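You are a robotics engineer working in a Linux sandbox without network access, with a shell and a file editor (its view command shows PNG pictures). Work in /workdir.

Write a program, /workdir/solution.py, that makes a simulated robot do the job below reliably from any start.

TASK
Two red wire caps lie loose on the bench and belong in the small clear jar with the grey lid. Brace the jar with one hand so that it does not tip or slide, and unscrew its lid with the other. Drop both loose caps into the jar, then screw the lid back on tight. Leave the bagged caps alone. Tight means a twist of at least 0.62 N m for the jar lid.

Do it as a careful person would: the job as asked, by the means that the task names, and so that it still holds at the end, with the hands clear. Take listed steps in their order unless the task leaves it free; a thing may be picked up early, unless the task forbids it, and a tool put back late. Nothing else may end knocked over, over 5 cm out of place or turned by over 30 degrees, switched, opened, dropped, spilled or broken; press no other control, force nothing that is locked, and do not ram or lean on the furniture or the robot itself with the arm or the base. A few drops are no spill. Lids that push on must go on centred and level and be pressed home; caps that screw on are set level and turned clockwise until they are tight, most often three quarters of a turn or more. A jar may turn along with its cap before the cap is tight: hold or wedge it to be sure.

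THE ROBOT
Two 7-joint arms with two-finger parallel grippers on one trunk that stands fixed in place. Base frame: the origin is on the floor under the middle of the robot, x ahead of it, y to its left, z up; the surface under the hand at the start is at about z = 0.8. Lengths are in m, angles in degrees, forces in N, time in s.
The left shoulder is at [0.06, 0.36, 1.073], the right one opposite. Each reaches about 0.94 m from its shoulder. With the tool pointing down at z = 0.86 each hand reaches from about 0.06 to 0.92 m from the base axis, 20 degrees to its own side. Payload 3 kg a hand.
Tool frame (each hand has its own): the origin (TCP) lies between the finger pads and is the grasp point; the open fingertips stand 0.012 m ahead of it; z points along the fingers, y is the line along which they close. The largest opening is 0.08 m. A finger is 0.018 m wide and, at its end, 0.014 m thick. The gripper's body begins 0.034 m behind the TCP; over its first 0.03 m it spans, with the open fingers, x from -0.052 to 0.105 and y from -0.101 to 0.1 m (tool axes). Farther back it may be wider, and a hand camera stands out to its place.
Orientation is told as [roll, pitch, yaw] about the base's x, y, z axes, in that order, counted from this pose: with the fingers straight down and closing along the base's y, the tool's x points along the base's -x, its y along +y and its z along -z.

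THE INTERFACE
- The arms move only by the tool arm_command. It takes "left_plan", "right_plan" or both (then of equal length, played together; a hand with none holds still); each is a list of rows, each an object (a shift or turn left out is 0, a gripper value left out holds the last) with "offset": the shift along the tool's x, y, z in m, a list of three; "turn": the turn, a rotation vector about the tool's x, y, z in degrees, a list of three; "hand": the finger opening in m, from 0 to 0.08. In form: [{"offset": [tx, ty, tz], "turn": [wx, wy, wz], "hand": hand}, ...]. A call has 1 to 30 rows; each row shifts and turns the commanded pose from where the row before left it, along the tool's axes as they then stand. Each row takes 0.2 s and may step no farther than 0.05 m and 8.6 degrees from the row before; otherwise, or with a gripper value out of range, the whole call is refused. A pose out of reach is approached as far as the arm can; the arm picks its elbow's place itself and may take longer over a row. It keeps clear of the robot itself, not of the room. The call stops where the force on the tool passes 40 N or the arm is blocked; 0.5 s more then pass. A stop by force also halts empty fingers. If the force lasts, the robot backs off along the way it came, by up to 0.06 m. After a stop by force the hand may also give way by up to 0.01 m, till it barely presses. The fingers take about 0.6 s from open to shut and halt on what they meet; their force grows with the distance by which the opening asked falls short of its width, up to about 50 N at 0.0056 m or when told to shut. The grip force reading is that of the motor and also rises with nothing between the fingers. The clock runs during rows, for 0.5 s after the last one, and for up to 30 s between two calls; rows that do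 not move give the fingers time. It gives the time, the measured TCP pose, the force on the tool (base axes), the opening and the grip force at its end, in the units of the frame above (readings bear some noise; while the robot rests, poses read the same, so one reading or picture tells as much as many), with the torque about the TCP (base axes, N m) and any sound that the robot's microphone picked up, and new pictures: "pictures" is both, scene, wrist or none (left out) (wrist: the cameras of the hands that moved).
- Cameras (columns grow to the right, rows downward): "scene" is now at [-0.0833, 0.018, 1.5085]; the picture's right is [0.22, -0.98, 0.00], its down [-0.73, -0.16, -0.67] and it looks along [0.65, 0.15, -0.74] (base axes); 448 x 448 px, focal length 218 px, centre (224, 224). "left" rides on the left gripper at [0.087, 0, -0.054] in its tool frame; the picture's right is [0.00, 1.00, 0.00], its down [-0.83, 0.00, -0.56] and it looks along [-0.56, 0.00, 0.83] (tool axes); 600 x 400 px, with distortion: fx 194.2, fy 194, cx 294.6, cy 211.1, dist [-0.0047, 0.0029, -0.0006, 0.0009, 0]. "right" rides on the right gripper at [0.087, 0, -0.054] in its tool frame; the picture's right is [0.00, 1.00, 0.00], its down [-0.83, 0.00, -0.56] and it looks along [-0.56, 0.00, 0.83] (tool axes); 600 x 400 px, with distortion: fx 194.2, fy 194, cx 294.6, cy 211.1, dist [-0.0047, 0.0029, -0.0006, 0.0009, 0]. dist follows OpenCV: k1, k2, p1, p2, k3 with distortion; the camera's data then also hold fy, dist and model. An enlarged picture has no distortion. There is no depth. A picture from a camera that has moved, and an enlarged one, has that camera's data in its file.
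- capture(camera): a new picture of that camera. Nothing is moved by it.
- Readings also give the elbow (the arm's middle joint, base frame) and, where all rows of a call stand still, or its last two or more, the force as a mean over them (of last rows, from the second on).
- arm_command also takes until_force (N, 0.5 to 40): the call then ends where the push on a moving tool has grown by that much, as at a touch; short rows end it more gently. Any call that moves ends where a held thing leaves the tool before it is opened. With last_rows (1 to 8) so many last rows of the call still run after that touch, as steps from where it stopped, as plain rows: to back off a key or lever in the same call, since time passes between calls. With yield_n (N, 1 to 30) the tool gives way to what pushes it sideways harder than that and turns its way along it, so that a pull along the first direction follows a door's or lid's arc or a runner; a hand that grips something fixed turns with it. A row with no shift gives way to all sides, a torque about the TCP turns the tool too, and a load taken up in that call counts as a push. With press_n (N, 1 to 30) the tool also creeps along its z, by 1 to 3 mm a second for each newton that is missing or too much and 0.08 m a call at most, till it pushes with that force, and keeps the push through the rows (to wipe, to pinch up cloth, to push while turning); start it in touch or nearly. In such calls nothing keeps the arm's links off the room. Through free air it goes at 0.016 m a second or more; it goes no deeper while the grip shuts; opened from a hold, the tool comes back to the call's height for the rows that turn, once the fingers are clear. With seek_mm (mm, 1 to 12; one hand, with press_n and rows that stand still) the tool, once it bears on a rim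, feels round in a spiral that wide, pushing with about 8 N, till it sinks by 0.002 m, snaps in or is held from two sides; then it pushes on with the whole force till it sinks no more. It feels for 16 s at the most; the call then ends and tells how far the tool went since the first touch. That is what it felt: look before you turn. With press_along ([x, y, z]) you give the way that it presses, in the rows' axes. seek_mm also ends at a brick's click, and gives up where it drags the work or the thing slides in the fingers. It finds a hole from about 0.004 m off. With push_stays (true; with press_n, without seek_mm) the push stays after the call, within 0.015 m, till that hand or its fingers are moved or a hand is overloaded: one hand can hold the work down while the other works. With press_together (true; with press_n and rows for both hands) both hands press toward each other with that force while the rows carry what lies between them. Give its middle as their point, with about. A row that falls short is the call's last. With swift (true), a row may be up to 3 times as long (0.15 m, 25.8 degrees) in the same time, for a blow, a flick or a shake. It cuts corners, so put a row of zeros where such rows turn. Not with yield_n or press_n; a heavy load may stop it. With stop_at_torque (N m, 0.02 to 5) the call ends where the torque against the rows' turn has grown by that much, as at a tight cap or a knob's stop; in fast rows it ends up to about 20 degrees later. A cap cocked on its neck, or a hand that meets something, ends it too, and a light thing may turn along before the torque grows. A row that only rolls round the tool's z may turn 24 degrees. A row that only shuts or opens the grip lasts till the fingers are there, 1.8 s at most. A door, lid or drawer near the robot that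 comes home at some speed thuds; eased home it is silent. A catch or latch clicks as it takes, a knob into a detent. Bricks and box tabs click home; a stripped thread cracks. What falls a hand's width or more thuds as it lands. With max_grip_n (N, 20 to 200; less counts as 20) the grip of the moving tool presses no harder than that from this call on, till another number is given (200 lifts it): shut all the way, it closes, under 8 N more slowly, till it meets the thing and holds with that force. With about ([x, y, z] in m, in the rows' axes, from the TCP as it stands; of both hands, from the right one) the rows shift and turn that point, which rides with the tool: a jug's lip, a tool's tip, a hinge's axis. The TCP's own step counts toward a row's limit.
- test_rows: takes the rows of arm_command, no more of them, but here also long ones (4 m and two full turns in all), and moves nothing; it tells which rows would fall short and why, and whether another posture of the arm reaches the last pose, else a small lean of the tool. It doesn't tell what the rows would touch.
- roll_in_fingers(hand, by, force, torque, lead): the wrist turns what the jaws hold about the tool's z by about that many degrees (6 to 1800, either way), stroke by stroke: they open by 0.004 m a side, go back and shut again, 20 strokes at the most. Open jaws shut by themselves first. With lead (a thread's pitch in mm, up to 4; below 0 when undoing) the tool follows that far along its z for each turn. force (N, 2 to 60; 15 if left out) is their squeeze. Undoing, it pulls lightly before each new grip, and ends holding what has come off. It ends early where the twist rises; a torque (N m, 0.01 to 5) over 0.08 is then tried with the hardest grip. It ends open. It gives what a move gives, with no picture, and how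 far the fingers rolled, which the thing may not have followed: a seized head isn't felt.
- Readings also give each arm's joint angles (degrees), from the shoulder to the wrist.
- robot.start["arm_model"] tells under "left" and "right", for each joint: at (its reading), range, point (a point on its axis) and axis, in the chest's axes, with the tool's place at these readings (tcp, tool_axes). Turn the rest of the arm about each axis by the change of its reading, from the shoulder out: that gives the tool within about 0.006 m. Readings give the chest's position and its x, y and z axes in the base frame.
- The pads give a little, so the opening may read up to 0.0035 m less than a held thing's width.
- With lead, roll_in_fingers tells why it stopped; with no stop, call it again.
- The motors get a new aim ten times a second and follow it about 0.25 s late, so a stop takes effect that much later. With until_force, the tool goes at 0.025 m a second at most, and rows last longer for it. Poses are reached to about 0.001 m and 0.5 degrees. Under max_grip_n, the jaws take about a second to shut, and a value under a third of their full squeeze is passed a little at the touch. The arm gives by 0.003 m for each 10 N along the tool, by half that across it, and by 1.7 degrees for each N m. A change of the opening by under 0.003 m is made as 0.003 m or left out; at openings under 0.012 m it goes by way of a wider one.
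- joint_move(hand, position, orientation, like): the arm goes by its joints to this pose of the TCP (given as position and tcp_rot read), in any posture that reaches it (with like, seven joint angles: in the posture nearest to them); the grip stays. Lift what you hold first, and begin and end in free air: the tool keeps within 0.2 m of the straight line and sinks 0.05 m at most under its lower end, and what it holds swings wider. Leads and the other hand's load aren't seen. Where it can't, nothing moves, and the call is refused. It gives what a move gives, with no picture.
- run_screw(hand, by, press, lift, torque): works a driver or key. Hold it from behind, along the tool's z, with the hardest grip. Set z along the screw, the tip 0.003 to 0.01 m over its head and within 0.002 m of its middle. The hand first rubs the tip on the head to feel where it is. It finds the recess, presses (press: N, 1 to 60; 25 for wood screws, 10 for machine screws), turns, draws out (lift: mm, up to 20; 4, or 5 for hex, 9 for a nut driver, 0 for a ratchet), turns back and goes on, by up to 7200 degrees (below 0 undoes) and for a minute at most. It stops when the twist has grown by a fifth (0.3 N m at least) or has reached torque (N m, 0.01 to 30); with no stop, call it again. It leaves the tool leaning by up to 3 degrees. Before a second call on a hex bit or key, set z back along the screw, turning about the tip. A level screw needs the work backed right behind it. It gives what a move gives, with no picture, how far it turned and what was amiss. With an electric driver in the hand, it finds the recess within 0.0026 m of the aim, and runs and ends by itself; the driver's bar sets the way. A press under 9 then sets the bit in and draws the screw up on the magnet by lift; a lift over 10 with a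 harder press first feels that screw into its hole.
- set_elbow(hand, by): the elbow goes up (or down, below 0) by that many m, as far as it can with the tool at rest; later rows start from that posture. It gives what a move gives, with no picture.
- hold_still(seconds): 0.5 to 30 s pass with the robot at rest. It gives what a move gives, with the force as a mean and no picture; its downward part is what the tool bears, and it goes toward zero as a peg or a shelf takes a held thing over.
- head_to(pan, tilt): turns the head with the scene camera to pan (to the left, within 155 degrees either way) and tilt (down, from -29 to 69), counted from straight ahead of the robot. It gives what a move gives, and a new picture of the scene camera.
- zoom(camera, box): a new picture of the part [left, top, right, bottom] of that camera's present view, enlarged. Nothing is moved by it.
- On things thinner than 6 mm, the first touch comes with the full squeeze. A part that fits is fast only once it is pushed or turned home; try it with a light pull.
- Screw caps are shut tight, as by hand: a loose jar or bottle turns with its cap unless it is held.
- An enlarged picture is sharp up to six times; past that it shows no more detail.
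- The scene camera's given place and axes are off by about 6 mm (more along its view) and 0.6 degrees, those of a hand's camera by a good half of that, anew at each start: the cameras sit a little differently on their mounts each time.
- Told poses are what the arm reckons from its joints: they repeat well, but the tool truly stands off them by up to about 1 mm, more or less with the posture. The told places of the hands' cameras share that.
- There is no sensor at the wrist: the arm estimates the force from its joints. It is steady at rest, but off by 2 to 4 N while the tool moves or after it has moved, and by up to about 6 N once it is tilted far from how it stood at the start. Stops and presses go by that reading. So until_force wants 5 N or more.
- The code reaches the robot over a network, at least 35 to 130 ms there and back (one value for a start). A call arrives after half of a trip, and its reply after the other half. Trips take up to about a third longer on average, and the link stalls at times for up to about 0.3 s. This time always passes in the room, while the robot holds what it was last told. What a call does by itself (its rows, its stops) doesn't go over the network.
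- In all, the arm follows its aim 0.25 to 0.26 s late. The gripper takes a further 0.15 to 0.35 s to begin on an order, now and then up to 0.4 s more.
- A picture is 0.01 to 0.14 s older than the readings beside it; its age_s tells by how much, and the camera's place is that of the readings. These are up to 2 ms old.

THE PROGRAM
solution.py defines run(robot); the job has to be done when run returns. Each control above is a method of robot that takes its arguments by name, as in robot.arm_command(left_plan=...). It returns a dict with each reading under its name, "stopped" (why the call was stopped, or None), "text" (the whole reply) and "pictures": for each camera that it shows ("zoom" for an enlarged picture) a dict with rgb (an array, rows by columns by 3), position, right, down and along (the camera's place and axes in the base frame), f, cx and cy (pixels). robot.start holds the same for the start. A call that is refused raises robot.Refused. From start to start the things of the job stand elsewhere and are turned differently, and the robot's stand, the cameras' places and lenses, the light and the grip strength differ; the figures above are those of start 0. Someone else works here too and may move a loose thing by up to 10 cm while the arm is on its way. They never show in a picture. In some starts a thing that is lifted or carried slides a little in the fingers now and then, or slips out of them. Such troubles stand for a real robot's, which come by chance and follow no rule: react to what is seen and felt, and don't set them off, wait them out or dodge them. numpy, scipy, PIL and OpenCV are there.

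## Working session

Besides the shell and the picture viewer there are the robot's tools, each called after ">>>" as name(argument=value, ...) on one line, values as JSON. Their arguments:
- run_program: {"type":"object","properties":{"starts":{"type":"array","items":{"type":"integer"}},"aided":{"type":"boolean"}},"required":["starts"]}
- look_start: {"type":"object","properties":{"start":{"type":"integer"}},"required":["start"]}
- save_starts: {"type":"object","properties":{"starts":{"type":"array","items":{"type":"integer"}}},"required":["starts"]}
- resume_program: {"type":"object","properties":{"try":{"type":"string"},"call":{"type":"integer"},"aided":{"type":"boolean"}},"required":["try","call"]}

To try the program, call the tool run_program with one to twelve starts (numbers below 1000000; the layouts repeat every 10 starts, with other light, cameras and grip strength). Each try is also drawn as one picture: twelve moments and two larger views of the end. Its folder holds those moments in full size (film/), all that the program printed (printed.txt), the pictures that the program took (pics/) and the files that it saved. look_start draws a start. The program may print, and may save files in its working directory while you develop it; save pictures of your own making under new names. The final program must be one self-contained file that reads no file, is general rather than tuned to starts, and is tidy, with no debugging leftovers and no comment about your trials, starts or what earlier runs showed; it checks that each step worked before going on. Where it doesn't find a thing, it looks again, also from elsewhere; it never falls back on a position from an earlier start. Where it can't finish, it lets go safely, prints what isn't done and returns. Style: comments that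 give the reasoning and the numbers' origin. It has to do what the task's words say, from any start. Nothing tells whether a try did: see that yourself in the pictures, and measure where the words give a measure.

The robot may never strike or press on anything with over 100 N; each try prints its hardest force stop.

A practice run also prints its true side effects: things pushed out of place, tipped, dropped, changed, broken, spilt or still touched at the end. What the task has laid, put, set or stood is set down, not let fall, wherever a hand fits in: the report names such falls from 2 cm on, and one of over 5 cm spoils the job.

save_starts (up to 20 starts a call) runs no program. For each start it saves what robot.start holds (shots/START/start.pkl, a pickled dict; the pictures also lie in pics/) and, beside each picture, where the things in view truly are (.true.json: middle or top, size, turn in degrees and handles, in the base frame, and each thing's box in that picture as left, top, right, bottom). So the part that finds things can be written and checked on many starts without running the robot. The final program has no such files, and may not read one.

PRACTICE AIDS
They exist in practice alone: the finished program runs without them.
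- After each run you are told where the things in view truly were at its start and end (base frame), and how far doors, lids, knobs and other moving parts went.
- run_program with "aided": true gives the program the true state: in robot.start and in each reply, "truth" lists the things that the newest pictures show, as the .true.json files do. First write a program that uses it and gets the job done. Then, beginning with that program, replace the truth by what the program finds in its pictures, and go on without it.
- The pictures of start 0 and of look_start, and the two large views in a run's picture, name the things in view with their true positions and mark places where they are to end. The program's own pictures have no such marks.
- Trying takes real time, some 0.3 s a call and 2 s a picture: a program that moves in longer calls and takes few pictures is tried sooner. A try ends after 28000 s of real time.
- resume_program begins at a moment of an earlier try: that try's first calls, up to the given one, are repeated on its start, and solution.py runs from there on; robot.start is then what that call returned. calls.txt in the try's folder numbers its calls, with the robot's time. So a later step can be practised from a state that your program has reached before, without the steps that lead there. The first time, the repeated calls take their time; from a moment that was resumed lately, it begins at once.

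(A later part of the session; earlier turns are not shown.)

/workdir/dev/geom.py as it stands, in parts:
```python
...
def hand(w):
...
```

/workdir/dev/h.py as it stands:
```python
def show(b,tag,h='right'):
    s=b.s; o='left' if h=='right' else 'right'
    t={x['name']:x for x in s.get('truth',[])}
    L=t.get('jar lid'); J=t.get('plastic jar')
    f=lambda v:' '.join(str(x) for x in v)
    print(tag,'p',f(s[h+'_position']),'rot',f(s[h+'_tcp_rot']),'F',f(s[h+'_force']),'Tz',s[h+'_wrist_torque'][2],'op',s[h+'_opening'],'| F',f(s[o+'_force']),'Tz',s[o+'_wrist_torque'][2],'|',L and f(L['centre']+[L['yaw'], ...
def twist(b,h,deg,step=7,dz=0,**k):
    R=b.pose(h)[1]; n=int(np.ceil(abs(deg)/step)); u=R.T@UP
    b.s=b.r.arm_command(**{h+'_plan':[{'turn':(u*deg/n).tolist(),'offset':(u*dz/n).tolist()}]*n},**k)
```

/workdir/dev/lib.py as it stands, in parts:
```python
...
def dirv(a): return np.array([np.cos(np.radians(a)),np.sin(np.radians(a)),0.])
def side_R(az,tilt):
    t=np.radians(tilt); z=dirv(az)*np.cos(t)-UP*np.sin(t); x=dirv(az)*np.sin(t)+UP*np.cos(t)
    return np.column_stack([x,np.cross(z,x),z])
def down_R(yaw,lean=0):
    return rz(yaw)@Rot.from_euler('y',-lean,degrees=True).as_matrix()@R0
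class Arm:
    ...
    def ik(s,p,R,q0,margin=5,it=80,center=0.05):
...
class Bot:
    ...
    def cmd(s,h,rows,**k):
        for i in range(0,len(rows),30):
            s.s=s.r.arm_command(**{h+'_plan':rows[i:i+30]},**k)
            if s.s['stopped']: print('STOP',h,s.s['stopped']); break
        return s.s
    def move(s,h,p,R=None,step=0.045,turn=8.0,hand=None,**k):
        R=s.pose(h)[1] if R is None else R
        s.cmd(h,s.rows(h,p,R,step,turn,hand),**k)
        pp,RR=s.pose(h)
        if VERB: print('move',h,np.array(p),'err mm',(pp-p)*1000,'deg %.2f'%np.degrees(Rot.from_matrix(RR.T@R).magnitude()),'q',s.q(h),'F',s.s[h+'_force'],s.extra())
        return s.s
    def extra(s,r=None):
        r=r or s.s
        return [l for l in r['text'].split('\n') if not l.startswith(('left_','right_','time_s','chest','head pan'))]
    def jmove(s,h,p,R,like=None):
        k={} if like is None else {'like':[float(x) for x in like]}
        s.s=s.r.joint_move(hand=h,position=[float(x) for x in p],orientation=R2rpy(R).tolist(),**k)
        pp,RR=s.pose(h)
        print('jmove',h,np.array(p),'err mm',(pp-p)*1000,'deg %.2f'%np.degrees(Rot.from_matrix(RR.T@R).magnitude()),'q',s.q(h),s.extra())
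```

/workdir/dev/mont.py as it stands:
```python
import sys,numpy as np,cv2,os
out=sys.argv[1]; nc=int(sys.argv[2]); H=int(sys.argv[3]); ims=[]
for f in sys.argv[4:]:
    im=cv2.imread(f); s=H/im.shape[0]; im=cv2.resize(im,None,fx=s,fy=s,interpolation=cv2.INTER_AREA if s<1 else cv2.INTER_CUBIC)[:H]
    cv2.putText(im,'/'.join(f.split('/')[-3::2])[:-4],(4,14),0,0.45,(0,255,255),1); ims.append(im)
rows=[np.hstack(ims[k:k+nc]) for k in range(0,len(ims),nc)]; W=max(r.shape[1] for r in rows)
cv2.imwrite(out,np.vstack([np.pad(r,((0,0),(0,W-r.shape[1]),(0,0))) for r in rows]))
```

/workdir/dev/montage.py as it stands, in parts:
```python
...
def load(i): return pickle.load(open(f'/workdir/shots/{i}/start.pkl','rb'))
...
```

```bash
cd /workdir; head -18 runs/005_start0/printed.txt | cut -c1-250; R=runs/005_start0/pics; ls $R | grep png | head -8 | tr '\n' ' '; python3 dev/mont.py dev/o.png 2 500 $(ls $R/*.png | grep -v 000_ | head -2)
```

```text
True
over p 0.6645 -0.1626 0.9161 rot 0.0 -25.0 145.1 F 0.8 0.5 0.1 Tz -0.04 op 0.071 | F 0.8 1.4 -3.2 Tz -0.48 | 0.664 -0.163 0.91 -2.0 0 | 0.663 -0.162 0.849 78.0 0  
down p 0.6632 -0.1621 0.9034 rot 0.1 -25.0 145.1 F 0.9 0.0 0.4 Tz 0.04 op 0.071 | F 0.8 2.5 -4.6 Tz -0.43 | 0.663 -0.162 0.898 -2.0 0 | 0.663 -0.162 0.849 78.0 0 stopped in row 10 (right hand): the force on the tool changed by as much as was asked; t
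tw p 0.6631 -0.1617 0.9025 rot 0.4 -25.0 74.8 F -2.5 1.7 -1.6 Tz -0.11 op 0.071 | F 2.3 2.8 -4.5 Tz -0.31 | 0.664 -0.162 0.897 -72.0 0 | 0.663 -0.162 0.849 78.0 0  
open p 0.6636 -0.1618 0.9022 rot 0.4 -25.0 74.8 F -0.2 1.3 -1.2 Tz -0.08 op 0.08 | F -0.3 1.7 -3.9 Tz -0.36 | 0.663 -0.162 0.897 -72.0 0 | 0.663 -0.162 0.849 78.0 0  
shut p 0.6635 -0.1625 0.9027 rot 0.1 -24.6 145.0 F 1.8 2.7 1.8 Tz 0.22 op 0.0712 | F -0.6 1.6 -4.3 Tz -0.37 | 0.663 -0.162 0.897 -72.0 0 | 0.663 -0.162 0.849 78.0 0  
tw p 0.6634 -0.1621 0.9019 rot 0.5 -24.5 75.0 F -2.6 -0.6 -0.7 Tz 0.01 op 0.0712 | F 2.8 2.3 -5.0 Tz -0.4 | 0.664 -0.161 0.896 -142.0 0 | 0.663 -0.161 0.849 78.0 0  
open p 0.6638 -0.1621 0.9019 rot 0.1 -24.7 75.2 F 0.5 0.7 -0.3 Tz -0.1 op 0.08 | F 1.0 0.7 -5.0 Tz -0.49 | 0.663 -0.162 0.896 -142.0 0 | 0.663 -0.162 0.849 78.0 0  
shut p 0.6635 -0.1623 0.9018 rot 0.0 -25.2 145.0 F 2.1 2.0 0.6 Tz -0.05 op 0.0707 | F -0.3 0.8 -5.7 Tz -0.37 | 0.663 -0.162 0.896 -142.0 0 | 0.663 -0.162 0.849 78.0 0  
tw p 0.6623 -0.1627 0.901 rot 0.1 -25.2 75.1 F -1.3 0.5 0.1 Tz 0.04 op 0.0707 | F 1.4 1.2 -5.4 Tz -0.34 | 0.663 -0.162 0.895 148.0 0 | 0.663 -0.162 0.849 78.0 0  
open p 0.6626 -0.1623 0.901 rot 0.2 -25.2 75.1 F 0.4 0.9 -0.1 Tz -0.04 op 0.08 | F 0.1 0.9 -5.6 Tz -0.28 | 0.663 -0.162 0.895 148.0 0 | 0.663 -0.162 0.849 78.0 0  
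shut p 0.6641 -0.1624 0.9008 rot -0.3 -24.8 144.9 F 1.9 1.6 -1.0 Tz 0.14 op 0.0705 | F -0.8 1.0 -5.8 Tz -0.22 | 0.663 -0.162 0.895 148.0 0 | 0.663 -0.162 0.849 78.0 0  
tw5 p 0.6639 -0.1621 0.9007 rot -0.2 -24.8 139.9 F 2.0 2.2 -1.2 Tz 0.1 op 0.0705 | F -1.1 1.4 -5.8 Tz -0.3 | 0.663 -0.161 0.895 143.0 0 | 0.663 -0.161 0.849 78.0 0  
tw5 p 0.6639 -0.1623 0.9006 rot -0.2 -24.8 135.0 F 1.4 0.7 -0.2 Tz -0.06 op 0.0705 | F -0.9 1.2 -5.5 Tz -0.29 | 0.663 -0.162 0.895 139.0 0 | 0.663 -0.162 0.849 78.0 0  
tw5 p 0.6638 -0.1624 0.9006 rot -0.2 -24.8 130.0 F -0.2 -0.4 -0.4 Tz -0.04 op 0.0705 | F -1.1 1.8 -4.9 Tz -0.34 | 0.663 -0.162 0.895 134.0 0 | 0.663 -0.162 0.849 78.0 0  
tw5 p 0.6637 -0.162 0.9007 rot -0.1 -24.7 125.1 F 1.0 0.1 -0.4 Tz 0.14 op 0.0705 | F -0.9 3.0 -4.5 Tz -0.38 | 0.663 -0.161 0.895 129.0 0 | 0.663 -0.161 0.849 78.0 0  
tw5 p 0.6638 -0.1624 0.9007 rot -0.1 -24.8 120.2 F -1.3 0.3 -0.5 Tz -0.01 op 0.0705 | F 0.4 1.8 -5.3 Tz -0.39 | 0.663 -0.162 0.895 124.0 0 | 0.663 -0.162 0.849 78.0 0  
tw5 p 0.6634 -0.1622 0.9006 rot -0.1 -24.7 114.8 F 0.0 1.4 0.4 Tz 0.01 op 0.0705 | F -0.2 2.2 -5.1 Tz -0.37 | 0.663 -0.161 0.895 118.0 0 | 0.663 -0.161 0.849 78.0 0  
045_left.png 046_right.png 047_left.png 048_right.png 050_right.png 051_right.png 053_right.png 055_right.png 
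```

View /workdir/dev/o.png

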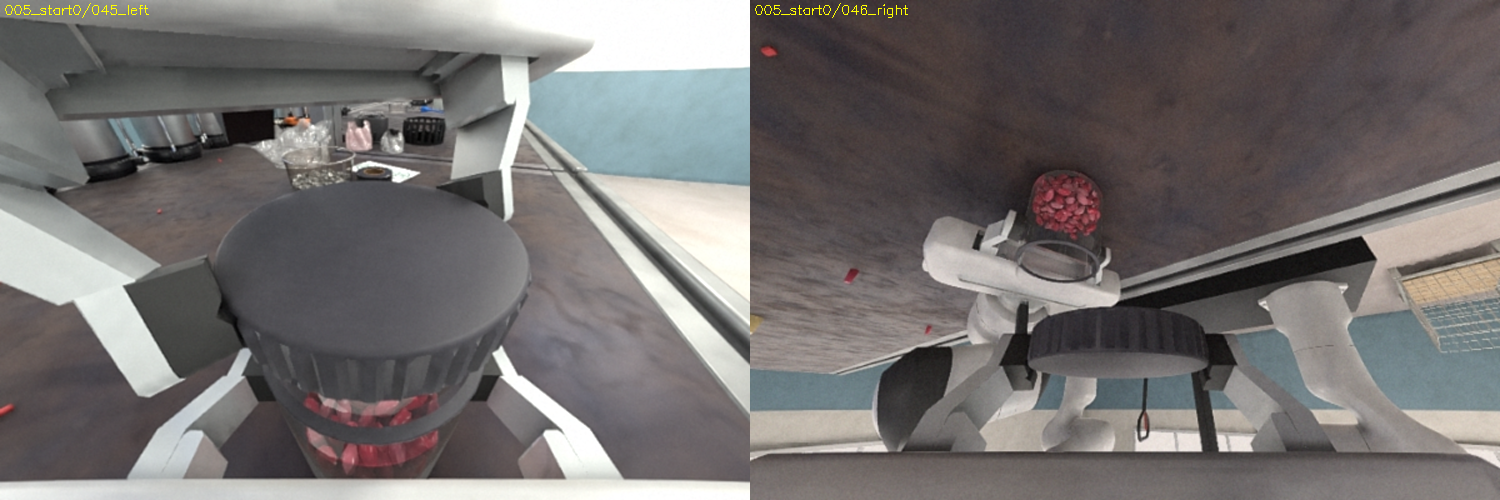

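```bash
cd /workdir; cat > dev/e5.py <<'E'
def tr(s,name):
    return [x for x in s['truth'] if x['name']==name]
def run(robot):
    b=Bot(robot)
    jar=np.array([0.663,-0.162,0.0])
    b.move('right',[0.6,-0.33,1.1],down_R(40))
    az=-70; R=side_R(az,3); pp=jar+[0,0,0.98]-dirv(az)*0.15
    q,e=b.arm['left'].ik(pp,R,[-3,32,27,120,122,60,15])
    b.jmove('left',pp,R,q)
    b.move('left',jar+[0,0,0.858]-dirv(az)*0.10,R,step=0.02,pictures='wrist')
    j=np.array(tr(b.s,'plastic jar')[0]['centre']); j[2]=0
    if np.linalg.norm(j-jar)>0.003: print('MOVED',j); return
    b.move('left',jar+[0,0,0.858]-dirv(az)*0.006,R,step=0.01)
    b.cmd('left',[{'hand':0.0}]); print('grip',b.s['left_grasp_force'],b.s['left_opening'])
    Rl=down_R(az+180+35,25); pl=jar+[0,0,0.902]
    b.move('right',pl-Rl[:,2]*0.08,Rl)
    for press in (0,25):
        b.move('right',pl,Rl,step=0.01)
        b.cmd('right',[{'hand':0.0}]); print('grip',b.s['right_grasp_force'],b.s['right_opening'])
        t0=b.s['right_wrist_torque'][2]
        if press:
            twist(b,'right',0.001,dz=-0.008); print('F',b.s['right_force'],b.s['left_force'],b.s['right_position'])
        o=[]
        for k in range(12):
            twist(b,'right',-4,4); o.append((round(b.s['right_wrist_torque'][2]-t0,2),round(b.s['left_opening']*1000,1)))
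            if b.s['stopped'] or len(b.extra())>1: print(b.s['stopped'],b.extra())
        print(press,'T',[a for a,_ in o],'op',[a for _,a in o],b.s['right_force'],b.s['right_position'])
        b.cmd('right',[{'hand':0.08}],pictures='wrist'); print(tr(b.s,'plastic jar')[0]['yaw'],tr(b.s,'jar lid')[0]['yaw'])
E
cat dev/lib.py dev/h.py dev/e5.py > solution.py
```

```text
(no output)
```

>>> run_program(starts=[0,10,20,30,40,50], aided=true)

```text
start 0: the program ran to its end; ended at 46 s after 37 calls; force stops 0; side effects: cap jar is still touched; picture: runs/006_start0/film.png
truly, at the start (base frame, m): plastic jar middle [0.663, -0.162, 0.849], turned 78.0 degrees; wire cap middle [0.544, 0.478, 0.811], turned -49.0 degrees; wire cap middle [0.747, 0.234, 0.811], turned 141.0 degrees; jar lid middle [0.663, -0.162, 0.894], turned 78.0 degrees
truly, at the end (base frame, m): plastic jar middle [0.663, -0.162, 0.849], turned 60.0 degrees; jar lid middle [0.663, -0.162, 0.895], turned 60.0 degrees; sleeve snip middle [0.855, -0.096, 0.801], turned -114.0 degrees; sleeve snip middle [1.013, -0.147, 0.801], turned 112.0 degrees; tape roll middle [0.782, -0.52, 0.81], turned 90.0 degrees; nut tub middle [0.868, -0.487, 0.824], turned 90.0 degrees; pump cord middle [1.09, -0.059, 0.968]; pump cord middle [1.101, -0.187, 0.987]
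jmove left [ 0.6117 -0.021   0.98  ] err mm [ 0.203  -0.1539  0.    ] deg 0.17 q [ -5.5  26.8  32.5 120.2 121.8  53.4  21.6] []
grip 49.9 0.0707
grip 49.4 0.0712
0 T [1.03, 1.18, 0.68, 1.11, 1.66, 1.92, 1.69, 1.63, 1.46, 2.13, 2.45, 2.47] op [70.7, 70.5, 69.3, 69.0, 69.0, 69.3, 69.3, 69.3, 69.3, 69.3, 69.8, 69.8] [-2.8, -2.7, -0.2] [0.6618, -0.1619, 0.9013]
60.0 60.0
grip 49.9 0.071
F [-4.1, -1.3, 17.6] [1.3, -0.4, -4.0] [0.6645, -0.162, 0.9022]
25 T [1.21, 1.52, 2.06, 2.22, 2.6, 2.52, 2.09, 1.62, 1.31, 1.8, 2.39, 2.69] op [69.5, 69.5, 69.5, 69.5, 69.8, 69.8, 69.8, 69.8, 69.8, 69.8, 69.8, 69.8] [-5.5, -3.7, 10.8] [0.6635, -0.1629, 0.9004]
60.0 60.0

start 10: the program ran to its end; ended at 45 s after 37 calls; force stops 0; side effects: cap jar is still touched; picture: runs/006_start10/film.png
truly, at the start (base frame, m): plastic jar middle [0.663, -0.162, 0.849], turned 78.0 degrees; wire cap middle [0.544, 0.478, 0.811], turned -49.0 degrees; wire cap middle [0.747, 0.234, 0.811], turned 141.0 degrees; jar lid middle [0.663, -0.162, 0.894], turned 78.0 degrees; cord hank middle [1.018, -0.233, 1.274], turned 90.0 degrees; cord hank middle [1.005, -0.108, 1.28], turned 90.0 degrees; cord hank middle [1.015, -0.401, 1.269], turned 90.0 degrees; cord hank middle [1.004, 0.215, 1.267], turned 90.0 degrees; cord hank middle [1.01, 0.323, 1.276], turned 90.0 degrees; cord hank middle [1.004, -0.001, 1.27], turned 90.0 degrees; cord hank middle [1.005, 0.105, 1.273], turned 90.0 degrees
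truly, at the end (base frame, m): plastic jar middle [0.661, -0.158, 0.849], turned 52.0 degrees; jar lid middle [0.662, -0.159, 0.895], turned 52.0 degrees; sleeve snip middle [0.855, -0.096, 0.801], turned -114.0 degrees; sleeve snip middle [1.013, -0.147, 0.801], turned 112.0 degrees; tape roll middle [0.782, -0.52, 0.81], turned 90.0 degrees; nut tub middle [0.868, -0.487, 0.824], turned 90.0 degrees; pump cord middle [1.09, -0.059, 0.968]; pump cord middle [1.101, -0.187, 0.987]
jmove left [ 0.6117 -0.021   0.98  ] err mm [0.203  0.0461 0.    ] deg 0.19 q [ -6.   26.9  32.9 120.2 121.7  53.4  21.2] []
grip 43.8 0.0707
grip 44.2 0.0713
0 T [1.18, 1.31, 0.97, 1.09, 1.8, 2.13, 1.97, 1.78, 1.72, 2.07, 2.54, 2.56] op [70.7, 70.6, 69.3, 69.1, 68.9, 69.3, 69.5, 69.5, 69.5, 69.5, 69.8, 69.8] [-3.0, -3.1, -1.6] [0.6622, -0.1636, 0.9021]
59.0 59.0
grip 44.4 0.0711
F [-6.0, -1.6, 16.5] [5.4, 1.0, -2.0] [0.6629, -0.1619, 0.9017]
25 T [1.11, 1.15, 1.52, 2.24, 2.7, 1.54, 2.36, 1.93, 1.79, 1.59, 1.51, 1.74] op [69.7, 69.7, 69.7, 69.7, 69.7, 70.7, 70.7, 70.7, 70.7, 70.7, 70.7, 70.7] [-5.9, -9.0, 6.5] [0.6623, -0.1657, 0.8983]
52.0 52.0

start 20: the program ran to its end; ended at 47 s after 37 calls; force stops 0; side effects: cap jar is still touched; picture: runs/006_start20/film.png
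truly, at the start (base frame, m): plastic jar middle [0.663, -0.162, 0.849], turned 78.0 degrees; wire cap middle [0.544, 0.478, 0.811], turned -49.0 degrees; wire cap middle [0.747, 0.234, 0.811], turned 141.0 degrees; jar lid middle [0.663, -0.162, 0.894], turned 78.0 degrees; cord hank middle [1.004, 0.215, 1.267], turned 90.0 degrees; cord hank middle [1.01, 0.323, 1.276], turned 90.0 degrees; cord hank middle [1.005, 0.105, 1.273], turned 90.0 degrees; cord hank middle [1.013, 0.447, 1.264], turned 90.0 degrees
truly, at the end (base frame, m): plastic jar middle [0.663, -0.162, 0.85], turned 60.0 degrees; jar lid middle [0.664, -0.163, 0.895], turned 60.0 degrees; sleeve snip middle [0.855, -0.096, 0.801], turned -114.0 degrees; sleeve snip middle [1.013, -0.147, 0.801], turned 112.0 degrees; tape roll middle [0.782, -0.52, 0.81], turned 90.0 degrees; nut tub middle [0.868, -0.487, 0.824], turned 90.0 degrees; pump cord middle [1.09, -0.059, 0.968]; pump cord middle [1.101, -0.187, 0.987]
jmove left [ 0.6117 -0.021   0.98  ] err mm [-0.597   0.2461 -0.4   ] deg 0.04 q [ -5.5  26.8  32.4 120.4 121.8  53.6  21.4] []
grip 53.6 0.0707
grip 53.7 0.0712
0 T [0.86, 1.07, 0.84, 1.14, 1.92, 2.14, 2.04, 1.8, 1.94, 2.31, 2.46, 2.87] op [70.7, 70.3, 69.0, 68.8, 69.0, 69.3, 69.5, 69.5, 69.5, 69.5, 69.5, 69.8] [-2.2, -2.3, 0.1] [0.6621, -0.1624, 0.902]
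60.0 60.0
grip 54.1 0.071
F [-5.8, -2.0, 15.8] [0.3, -2.2, 0.9] [0.6634, -0.1613, 0.9021]
25 T [1.02, 0.84, 1.62, 2.45, 2.53, 2.29, 1.82, 1.53, 1.35, 1.8, 1.59, 2.47] op [69.5, 69.5, 69.5, 69.5, 69.5, 69.5, 69.5, 69.5, 69.5, 69.5, 69.5, 69.5] [-2.5, -10.5, 9.1] [0.6637, -0.1653, 0.8986]
60.0 60.0

start 30: the program ran to its end; ended at 45 s after 37 calls; force stops 0; side effects: cap jar is still touched; picture: runs/006_start30/film.png
truly, at the start (base frame, m): plastic jar middle [0.663, -0.162, 0.849], turned 78.0 degrees; wire cap middle [0.544, 0.478, 0.811], turned -49.0 degrees; wire cap middle [0.747, 0.234, 0.811], turned 141.0 degrees; jar lid middle [0.663, -0.162, 0.894], turned 78.0 degrees; cord hank middle [1.01, 0.323, 1.276], turned 90.0 degrees; cord hank middle [1.004, 0.215, 1.267], turned 90.0 degrees
truly, at the end (base frame, m): plastic jar middle [0.661, -0.159, 0.849], turned 55.0 degrees; jar lid middle [0.662, -0.159, 0.895], turned 55.0 degrees; sleeve snip middle [0.855, -0.096, 0.801], turned -114.0 degrees; sleeve snip middle [1.013, -0.147, 0.801], turned 112.0 degrees; tape roll middle [0.781, -0.52, 0.81], turned 90.0 degrees; nut tub middle [0.868, -0.487, 0.824], turned 90.0 degrees; pump cord middle [1.09, -0.059, 0.968]; pump cord middle [1.101, -0.188, 0.987]
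jmove left [ 0.6117 -0.021   0.98  ] err mm [-0.297   0.2461 -0.7   ] deg 0.23 q [ -6.2  27.   33.2 120.4 121.9  53.4  21.1] []
grip 45.2 0.0708
grip 44.8 0.0713
0 T [0.94, 1.05, 0.64, 0.97, 1.49, 1.73, 1.62, 1.46, 1.44, 2.02, 2.35, 1.76] op [70.8, 70.6, 69.8, 69.2, 69.0, 69.2, 69.2, 69.2, 69.2, 69.4, 69.8, 70.7] [-3.7, -3.2, 0.3] [0.6613, -0.1615, 0.9014]
57.0 56.0
grip 45.2 0.0713
F [-2.2, -1.1, 16.4] [-0.5, -2.6, 0.0] [0.664, -0.1621, 0.9019]
25 T [1.03, 1.55, 1.09, 1.56, 1.98, 2.39, 2.47, 2.15, 1.51, 1.28, 1.6, 1.89] op [70.4, 70.4, 70.4, 70.4, 70.6, 70.6, 70.6, 70.6, 70.6, 70.6, 70.6, 70.6] [-4.0, -9.1, 10.3] [0.663, -0.1655, 0.8986]
55.0 55.0

start 40: the program ran to its end; ended at 44 s after 37 calls; force stops 0; side effects: cap jar is still touched; picture: runs/006_start40/film.png
truly, at the start (base frame, m): plastic jar middle [0.663, -0.162, 0.849], turned 78.0 degrees; wire cap middle [0.544, 0.478, 0.811], turned -49.0 degrees; wire cap middle [0.747, 0.234, 0.811], turned 141.0 degrees; jar lid middle [0.663, -0.162, 0.894], turned 78.0 degrees
truly, at the end (base frame, m): plastic jar middle [0.661, -0.159, 0.849], turned 54.0 degrees; jar lid middle [0.662, -0.16, 0.895], turned 54.0 degrees; sleeve snip middle [0.855, -0.096, 0.801], turned -114.0 degrees; sleeve snip middle [1.013, -0.147, 0.801], turned 112.0 degrees; tape roll middle [0.782, -0.52, 0.81], turned 90.0 degrees; nut tub middle [0.868, -0.487, 0.824], turned 90.0 degrees; pump cord middle [1.09, -0.059, 0.968]; pump cord middle [1.101, -0.187, 0.987]
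jmove left [ 0.6117 -0.021   0.98  ] err mm [-0.197  -0.1539 -0.2   ] deg 0.22 q [ -6.4  27.2  33.3 120.2 121.5  53.5  21.2] []
grip 40.8 0.0707
grip 40.8 0.0713
0 T [1.2, 1.32, 1.1, 0.95, 1.73, 2.08, 2.07, 1.85, 2.14, 2.19, 2.54, 2.17] op [70.7, 70.7, 69.7, 69.1, 69.1, 69.4, 69.4, 69.4, 69.4, 69.4, 69.9, 70.7] [-4.6, -1.5, 1.3] [0.6619, -0.1626, 0.9021]
55.0 55.0
grip 41.0 0.0713
F [-4.7, 0.7, 16.0] [-0.6, -1.1, 5.8] [0.6634, -0.1607, 0.9018]
25 T [1.08, 1.79, 1.6, 1.38, 2.18, 2.71, 2.43, 1.94, 1.7, 1.73, 1.5, 1.93] op [70.5, 70.5, 70.5, 70.5, 70.5, 70.5, 70.5, 70.5, 70.5, 70.5, 70.5, 70.5] [-2.6, -7.2, 9.7] [0.6625, -0.1652, 0.8974]
54.0 54.0

start 50: the program ran to its end; ended at 45 s after 37 calls; force stops 0; side effects: cap jar is still touched; picture: runs/006_start50/film.png
truly, at the start (base frame, m): plastic jar middle [0.663, -0.162, 0.849], turned 78.0 degrees; wire cap middle [0.544, 0.478, 0.811], turned -49.0 degrees; wire cap middle [0.747, 0.234, 0.811], turned 141.0 degrees; jar lid middle [0.663, -0.162, 0.894], turned 78.0 degrees; cord hank middle [1.017, -0.234, 1.274], turned 90.0 degrees; cord hank middle [1.015, -0.402, 1.269], turned 90.0 degrees; cord hank middle [1.005, -0.109, 1.28], turned 90.0 degrees
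truly, at the end (base frame, m): plastic jar middle [0.663, -0.162, 0.85], turned 60.0 degrees; jar lid middle [0.664, -0.163, 0.895], turned 60.0 degrees; sleeve snip middle [0.855, -0.096, 0.801], turned -114.0 degrees; sleeve snip middle [1.013, -0.147, 0.801], turned 112.0 degrees; tape roll middle [0.781, -0.52, 0.81], turned 90.0 degrees; nut tub middle [0.868, -0.487, 0.824], turned 90.0 degrees; pump cord middle [1.09, -0.059, 0.968]; pump cord middle [1.101, -0.188, 0.987]
jmove left [ 0.6117 -0.021   0.98  ] err mm [ 0.503  -0.1539  0.    ] deg 0.06 q [ -5.4  26.8  32.3 120.2 121.7  53.6  21.5] []
grip 54.1 0.0707
grip 53.8 0.0713
0 T [1.13, 0.97, 0.77, 1.14, 1.75, 2.07, 1.66, 1.33, 1.34, 2.0, 2.42, 2.63] op [70.7, 70.4, 69.2, 69.0, 68.9, 69.3, 69.3, 69.3, 69.3, 69.4, 69.6, 69.6] [-2.5, -3.6, 0.6] [0.6625, -0.1624, 0.9022]
60.0 60.0
grip 53.6 0.071
F [-6.7, -1.0, 17.7] [-0.5, -1.2, -0.9] [0.6631, -0.1617, 0.9014]
25 T [1.03, 1.13, 1.82, 2.26, 2.71, 2.25, 1.82, 1.65, 1.58, 1.81, 1.91, 2.6] op [69.6, 69.6, 69.6, 69.6, 69.7, 69.7, 69.7, 69.7, 69.7, 69.7, 69.7, 69.7] [-2.5, -5.9, 7.6] [0.6633, -0.1645, 0.8981]
60.0 60.0
```

```bash
mkdir -p /workdir/src; cd /workdir/src; cat > a_head.py <<'E'
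"""Put two loose wire caps into the clear jar and screw its lid back on.

One hand grips the jar from the side while the other unscrews the lid from
above, in short strokes, and lays it on the bench. The caps are then carried
into the jar one by one, the jar is braced again, and the lid is set on and
turned tight. Everything is found with the hand cameras, which first measure
their own mounting error against the grain of the bench.

Lengths are in m, angles in degrees. A pose is (position, rotation matrix) of
the TCP in the base frame. "Heading" is a direction in the bench's plane,
counted from the base's x towards its y.
"""
import warnings
from collections import namedtuple

import cv2
import numpy as np
from scipy.optimize import least_squares
from scipy.spatial.transform import Rotation

HANDS = ("left", "right")
SIDE = {"left": 1, "right": -1}
OTHER = {"left": "right", "right": "left"}
UP = np.array([0.0, 0.0, 1.0])

# The bench and the things on it, as measured; heights are over the floor.
BENCH = 0.800
WORK_X = (0.38, 1.00)        # between the front rail and the row of pumps
WORK_Y = (-0.45, 0.65)       # the bagged caps lie further to the right
JAR_R = 0.036                # jar and lid are equally wide
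LID_H = 0.014
RIM = BENCH + 0.098          # the open jar's mouth
LID_TOP = BENCH + 0.1015     # the lid's top when it is screwed home
CAP_R, CAP_H = 0.0055, 0.022

# How the hands hold the jar. The bracing hand lies almost level, camera up,
# 9 mm over the bench with its lowest part. Its camera then stands beside the
# lid, so the lid hand leans away from it and keeps within 38 degrees of
# facing it, which leaves over 10 mm between the two hands.
BRACE_Z = BENCH + 0.058
BRACE_TILT = 3.0
BRACE_SHORT = 0.006          # TCP short of the axis: the palm is 0.034 behind it
LID_LEAN = 25.0
LID_GRIP = 0.003             # TCP over the lid's top: the tips end above its skirt
SWING = 38.0
OPEN = 0.08

TRAVEL_Z = BENCH + 0.23      # clear of the jar even if a joint move sinks 0.05
CORDS_X = 0.88               # cords hang over the bench behind this


class Trouble(Exception):
    """A step failed in a way that trying again will not mend."""


class Again(Exception):
    """Things are not as planned; the hands are free, so look and plan anew."""


# ---------------------------------------------------------------- geometry

def heading(angle):
    return np.array([np.cos(np.radians(angle)), np.sin(np.radians(angle)), 0.0])


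def bearing(start, end):
    return float(np.degrees(np.arctan2(end[1] - start[1], end[0] - start[0])))


def at_height(place, z):
    return np.array([place[0], place[1], z], float)


def apart(a, b):
    """Distance in the bench's plane."""
    return float(np.hypot(a[0] - b[0], a[1] - b[1]))


def spin(axis, angle):
    """Rotation by angle about a unit axis (Rodrigues' formula)."""
    x, y, z = axis
    cross = np.array([[0, -z, y], [z, 0, -x], [-y, x, 0]])
    angle = np.radians(angle)
    return np.eye(3) + np.sin(angle) * cross + (1 - np.cos(angle)) * cross @ cross


def turn_vector(rotation):
    return Rotation.from_matrix(rotation).as_rotvec()


FINGERS_DOWN = np.diag([-1.0, 1.0, -1.0])


def from_above(yaw, lean=0.0):
    """Fingers down and leaning towards the heading yaw, the camera behind them."""
    return spin(UP, yaw) @ spin((0, 1, 0), -lean) @ FINGERS_DOWN


def from_side(yaw):
    """Fingers almost level along the heading yaw, the camera on top."""
    return from_above(yaw + 180, BRACE_TILT - 90)


def between(start, end, share):
    """The pose part of the way along the straight line between two poses."""
    turn = Rotation.from_rotvec(share * turn_vector(start[1].T @ end[1]))
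    return start[0] + share * (end[0] - start[0]), start[1] @ turn.as_matrix()


def steps_between(start, end, shift, turn):
    angle = np.degrees(np.linalg.norm(turn_vector(start[1].T @ end[1])))
    return int(np.ceil(max(np.linalg.norm(end[0] - start[0]) / shift, angle / turn, 1)))


def block(corners, y_from, y_to):
    """Points 8 mm apart in a prism over four (x, z) corners, given in two pairs."""
    a, b, c, d = np.array(corners, float)
    sizes = (max(np.linalg.norm(b - a), np.linalg.norm(d - c)), np.linalg.norm(c - a), abs(y_to - y_from))
    s, t, w = (g.ravel() for g in np.meshgrid(*(np.linspace(0, 1, int(n / 0.008) + 2) for n in sizes)))
    shell = (s % 1 == 0) | (t % 1 == 0) | (w % 1 == 0)
    s, t, w = s[shell, None], t[shell, None], w[shell]
    xz = (1 - t) * ((1 - s) * a + s * b) + t * ((1 - s) * c + s * d)
    return np.column_stack([xz[:, 0], y_from + w * (y_to - y_from), xz[:, 1]])


# The hand in its tool frame, measured in pictures of it: the tapered body, the
# box on its back, the camera, and the last link with its handle.
HAND_SHELL = np.vstack([
    block([(-0.019, -0.035), (0.019, -0.035), (-0.030, -0.100), (0.030, -0.100)], -0.102, 0.102),
    block([(-0.052, -0.048), (-0.028, -0.048), (-0.052, -0.088), (-0.028, -0.088)], -0.018, 0.018),
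    block([(0.091, -0.036), (0.105, -0.058), (0.069, -0.050), (0.083, -0.072)], -0.013, 0.013),
    block([(-0.046, -0.110), (0.046, -0.110), (-0.046, -0.250), (0.046, -0.250)], -0.035, 0.035),
    block([(-0.034, -0.110), (0.034, -0.110), (-0.034, -0.150), (0.034, -0.150)], -0.085, 0.085),
])

Post = namedtuple("Post", "place radius top")    # an obstacle, as an upright cylinder


def hand_points(pose, opening):
    fingers = [block([(-0.009, front), (0.009, front), (-0.009, back), (0.009, back)],
                     side * opening / 2, side * (opening / 2 + thick))
               for side in (1, -1) for front, back, thick in ((0.012, -0.008, 0.014), (-0.014, -0.035, 0.027))]
    return np.vstack([HAND_SHELL, *fingers]) @ pose[1].T + pose[0]


def room(points, posts):
    """The least distance from the points to any of the obstacles."""
    gaps = [np.maximum(np.hypot(*(points[:, :2] - post.place[:2]).T) - post.radius,
                       points[:, 2] - post.top).min() for post in posts]
    return min(gaps, default=1.0)


# -------------------------------------------------------------- kinematics

class Arm:
    """One arm's kinematics, to tell beforehand which poses it can work in."""

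    # Rough postures from which the solver starts: fingers down, and level.
    DOWN = (0, 0, 0, 115, 0, 60, 0)
    LEVEL = (5, 45, 28, 105, 120, 55, 15)

    def __init__(self, start, hand):
        model = start["arm_model"][hand]
        chest, axes = np.array(start["chest position"]), np.array(start["chest axes"]).T
        self.zero = np.array(model["at"])
        self.points = np.array(model["point"]) @ axes.T + chest
        self.axes = np.array(model["axis"]) @ axes.T
        self.axes /= np.linalg.norm(self.axes, axis=1, keepdims=True)
        self.tool = axes @ model["tcp"] + chest, axes @ np.array(model["tool_axes"]).T
        self.shoulder = self.points[0]
        self.low, self.high = np.array(model["range"]).T + [[8], [-8]]
        self.low[3] = 42        # the elbow is straight at 27, and weak near that

    def forward(self, joints):
        """The tool's pose, and a point on each joint's axis with that axis."""
        turn, shift, points, axes = np.eye(3), np.zeros(3), [], []
        for point, axis, angle in zip(self.points, self.axes, joints - self.zero):
            points.append(turn @ point + shift)
            axes.append(turn @ axis)
            turn = turn @ spin(axis, angle)
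            shift = points[-1] - turn @ point
        return (turn @ self.tool[0] + shift, turn @ self.tool[1]), np.array(points), np.array(axes)

    def solve(self, pose, joints, settle=0):
        """Joint angles for a pose, near the given ones, or None.

        For the first `settle` rounds the spare freedom is used to draw the
        joints away from their limits.
        """
        joints = np.array(joints, float)
        middle, half = (self.low + self.high) / 2, (self.high - self.low) / 2
        for count in range(settle + 25):
            (position, rotation), points, axes = self.forward(joints)
            error = np.r_[pose[0] - position, 0.3 * turn_vector(pose[1] @ rotation.T)]
            if count >= settle and np.linalg.norm(error) < 5e-4:
                return joints
            jacobian = np.vstack([np.cross(axes, position - points).T, 0.3 * axes.T])
            inverse = jacobian.T @ np.linalg.inv(jacobian @ jacobian.T + 2e-4 * np.eye(6))
            step = inverse @ error
            if count < settle:
                step -= (np.eye(7) - inverse @ jacobian) @ (0.1 * ((joints - middle) / half) ** 5)
            step *= min(1.0, 0.3 / max(np.abs(step).max(), 1e-9))
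            joints = np.clip(joints + np.degrees(step), self.low, self.high)
        return None

    def posture(self, pose):
        """A comfortable posture for a pose, whatever the arm does now, or None."""
        if pose[1][2, 2] > -0.3:
            return self.solve(pose, self.LEVEL, settle=20)
        side = np.sign(self.shoulder[1])
        outward = bearing(self.shoulder, pose[0])
        roll = side * (bearing((0, 0), -pose[1][:, 0]) - outward)
        roll = (roll - self.low[6] + 24) % 360 + self.low[6] - 24
        return self.solve(pose, self.DOWN + np.array([-side * outward, 0, 0, 0, 0, 0, roll]), settle=12)

    def follow(self, joints, poses):
        """The postures at poses that are reached in turn along straight lines, or None."""
        postures = []
        for pose in poses:
            if joints is None:
                return None
            start = self.forward(joints)[0]
            count = steps_between(start, pose, 0.08, 25)
            for index in range(count):
                joints = self.solve(between(start, pose, (index + 1) / count), joints)
                if joints is None:
                    return None
            postures.append(joints)
        return postures

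    def spine(self, joints):
        """Points along the middle of the upper arm, forearm and wrist."""
        (position, rotation), points, _ = self.forward(joints)
        knots = [points[1], points[3], points[4], position - 0.207 * rotation[:, 2], position - 0.15 * rotation[:, 2]]
        return np.vstack([np.linspace(a, b, 8) for a, b in zip(knots, knots[1:])])
E
cat > c_plan.py <<'E'


# ---------------------------------------------------------------- planning

class Hold(namedtuple("Hold", "brace yaw near far")):
    """A way for both hands to work at the jar.

    The hand `brace` points along the heading yaw. The other one swings from
    `near` degrees towards its own shoulder to `far` degrees the other way.
    """

    @property
    def turner(self):
        return OTHER[self.brace]

    @property
    def swing(self):
        """The lid hand's yaw at the clockwise and at the anticlockwise end of a stroke."""
        side = SIDE[self.turner]
        return sorted(self.yaw + 180 + side * angle for angle in (self.near, -self.far))

    def brace_pose(self, jar, back=BRACE_SHORT, z=BRACE_Z):
        return at_height(jar, z) - back * heading(self.yaw), from_side(self.yaw)

    def lid_pose(self, jar, z, yaw=None):
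        """The lid hand on the jar's axis; without a yaw, in the middle of its swing."""
        return at_height(jar, z), from_above(np.mean(self.swing) if yaw is None else yaw, LID_LEAN)

    def aside(self, jar, z):
        """The lid hand clear of the jar, on the side away from the bracing hand."""
        position, rotation = self.lid_pose(jar, z)
        return position - 0.085 * heading(np.mean(self.swing)), rotation


def plan_hold(arms, jar, posts):
    """The best Hold for a jar at this place among these obstacles, or None."""
    for far in (30.0, 15.0, 0.0):       # long strokes first, short ones at the edge of reach
        found = []
        for brace in HANDS:
            # Pointing straight away from its shoulder, a level hand would need
            # half a turn of the forearm; 25 to 65 degrees inwards it needs less.
            for inwards in (25, 35, 45, 55, 65):
                hold = Hold(brace, bearing(arms[brace].shoulder, jar) - SIDE[brace] * inwards, SWING, far)
                ease = rate_hold(arms, hold, jar, posts)
                if ease is not None:
                    found.append((ease, hold))
        if found:
            return max(found)[1]
    return None


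def rate_hold(arms, hold, jar, posts):
    """How far the joints stay from their limits in a Hold; None if it cannot be done."""
    holder, turner = arms[hold.brace], arms[hold.turner]
    way_in = [hold.brace_pose(jar, back) for back in (0.09, 0.06, 0.03, BRACE_SHORT)]
    if room(np.vstack([hand_points(pose, OPEN) for pose in way_in]), posts) < 0.006:
        return None
    bracing = holder.follow(holder.posture(hold.brace_pose(jar, 0.13, TRAVEL_Z)), way_in[::3])
    if bracing is None:
        return None
    z = LID_TOP + LID_GRIP
    strokes = [hold.lid_pose(jar, z, yaw) for yaw in hold.swing]
    turning = turner.follow(turner.posture(hold.aside(jar, TRAVEL_Z)), [hold.lid_pose(jar, z + 0.02), *strokes * 2])
    if turning is None:
        return None
    # The links are about 0.06 thick in radius: they must clear the bench, the cords and each other.
    spine = holder.spine(bracing[-1])
    others = np.vstack([turner.spine(joints) for joints in turning])
    if (holder.forward(bracing[-1])[1][4, 2] < BRACE_Z + 0.03 or others[:, 0].max() > CORDS_X - 0.04
            or np.linalg.norm(spine[:, None] - others[None], axis=2).min() < 0.16):
        return None
    return min(np.minimum(joints - arm.low, arm.high - joints).min()
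               for arm, postures in ((holder, bracing), (turner, turning)) for joints in postures)
E
cd ../dev; cat > t3.py <<'E'
import sys,pickle,time,json
exec(open('/workdir/src/a_head.py').read()+open('/workdir/src/c_plan.py').read())
s=pickle.load(open('/workdir/shots/0/start.pkl','rb'))
arms={h:Arm(s,h) for h in HANDS}
def things(i):
    return json.load(open(f'/workdir/shots/{i}/pics/000_left.true.json'))['things']+json.load(open(f'/workdir/shots/{i}/pics/000_right.true.json'))['things']
for i in range(10):
    T=things(i); jar=np.array([t for t in T if t['name']=='plastic jar'][0]['centre'])
    posts=[Post(np.array(t['centre']),CAP_R,BENCH+CAP_H) for t in T if t['name']=='wire cap']
    t=time.time(); h=plan_hold(arms,jar,posts); print(i,jar[:2],h and (h.brace,round(h.yaw),h.far,round(rate_hold(arms,h,jar,posts))),'%.1fs'%(time.time()-t))
for x in np.arange(0.85,0.39,-0.05):
    print('%.2f'%x,' '.join((lambda h: '  -  ' if h is None else '%s%2d  '%(h.brace[0],h.far))(plan_hold(arms,np.array([x,y,0]),[])) for y in np.arange(0.0,-0.41,-0.08)))
E
time python3 t3.py
```

```text
0 [ 0.663 -0.162] ('left', -76, 30.0, 32) 0.3s
1 [ 0.763 -0.117] ('left', -79, 30.0, 15) 0.2s
2 [ 0.857 -0.044] None 0.5s
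3 [ 0.53  -0.042] ('right', 89, 30.0, 35) 0.3s
4 [0.465 0.017] ('left', -95, 30.0, 25) 0.3s
5 [ 0.557 -0.05 ] ('right', 87, 30.0, 38) 0.3s
6 [ 0.56 -0.21] ('right', 82, 30.0, 31) 0.3s
7 [0.76  0.103] ('right', 88, 30.0, 16) 0.2s
8 [0.698 0.015] ('right', 85, 30.0, 34) 0.3s
9 [ 0.551 -0.059] ('right', 87, 30.0, 38) 0.2s
0.85   -     -     -     -     -     -  
0.80 r 0   l15     -     -     -     -  
0.75 l30   l30   l30     -     -     -  
0.70 r30   l30   l30   l30     -     -  
0.65 l30   l30   l30   l30   l30     -  
0.60 l30   r30   l30   l30   l30     -  
0.55 l30   r30   r30   l30   l30   l30  
0.50 l30   r30   r30   r30   l30   l30  
0.45 r30   r30   r30   r30   r30   l30  
0.40 r30   r30   r30   r30   r30   r 0  
real	0m22.529s
user	0m22.067s
sys	0m0.119s
```

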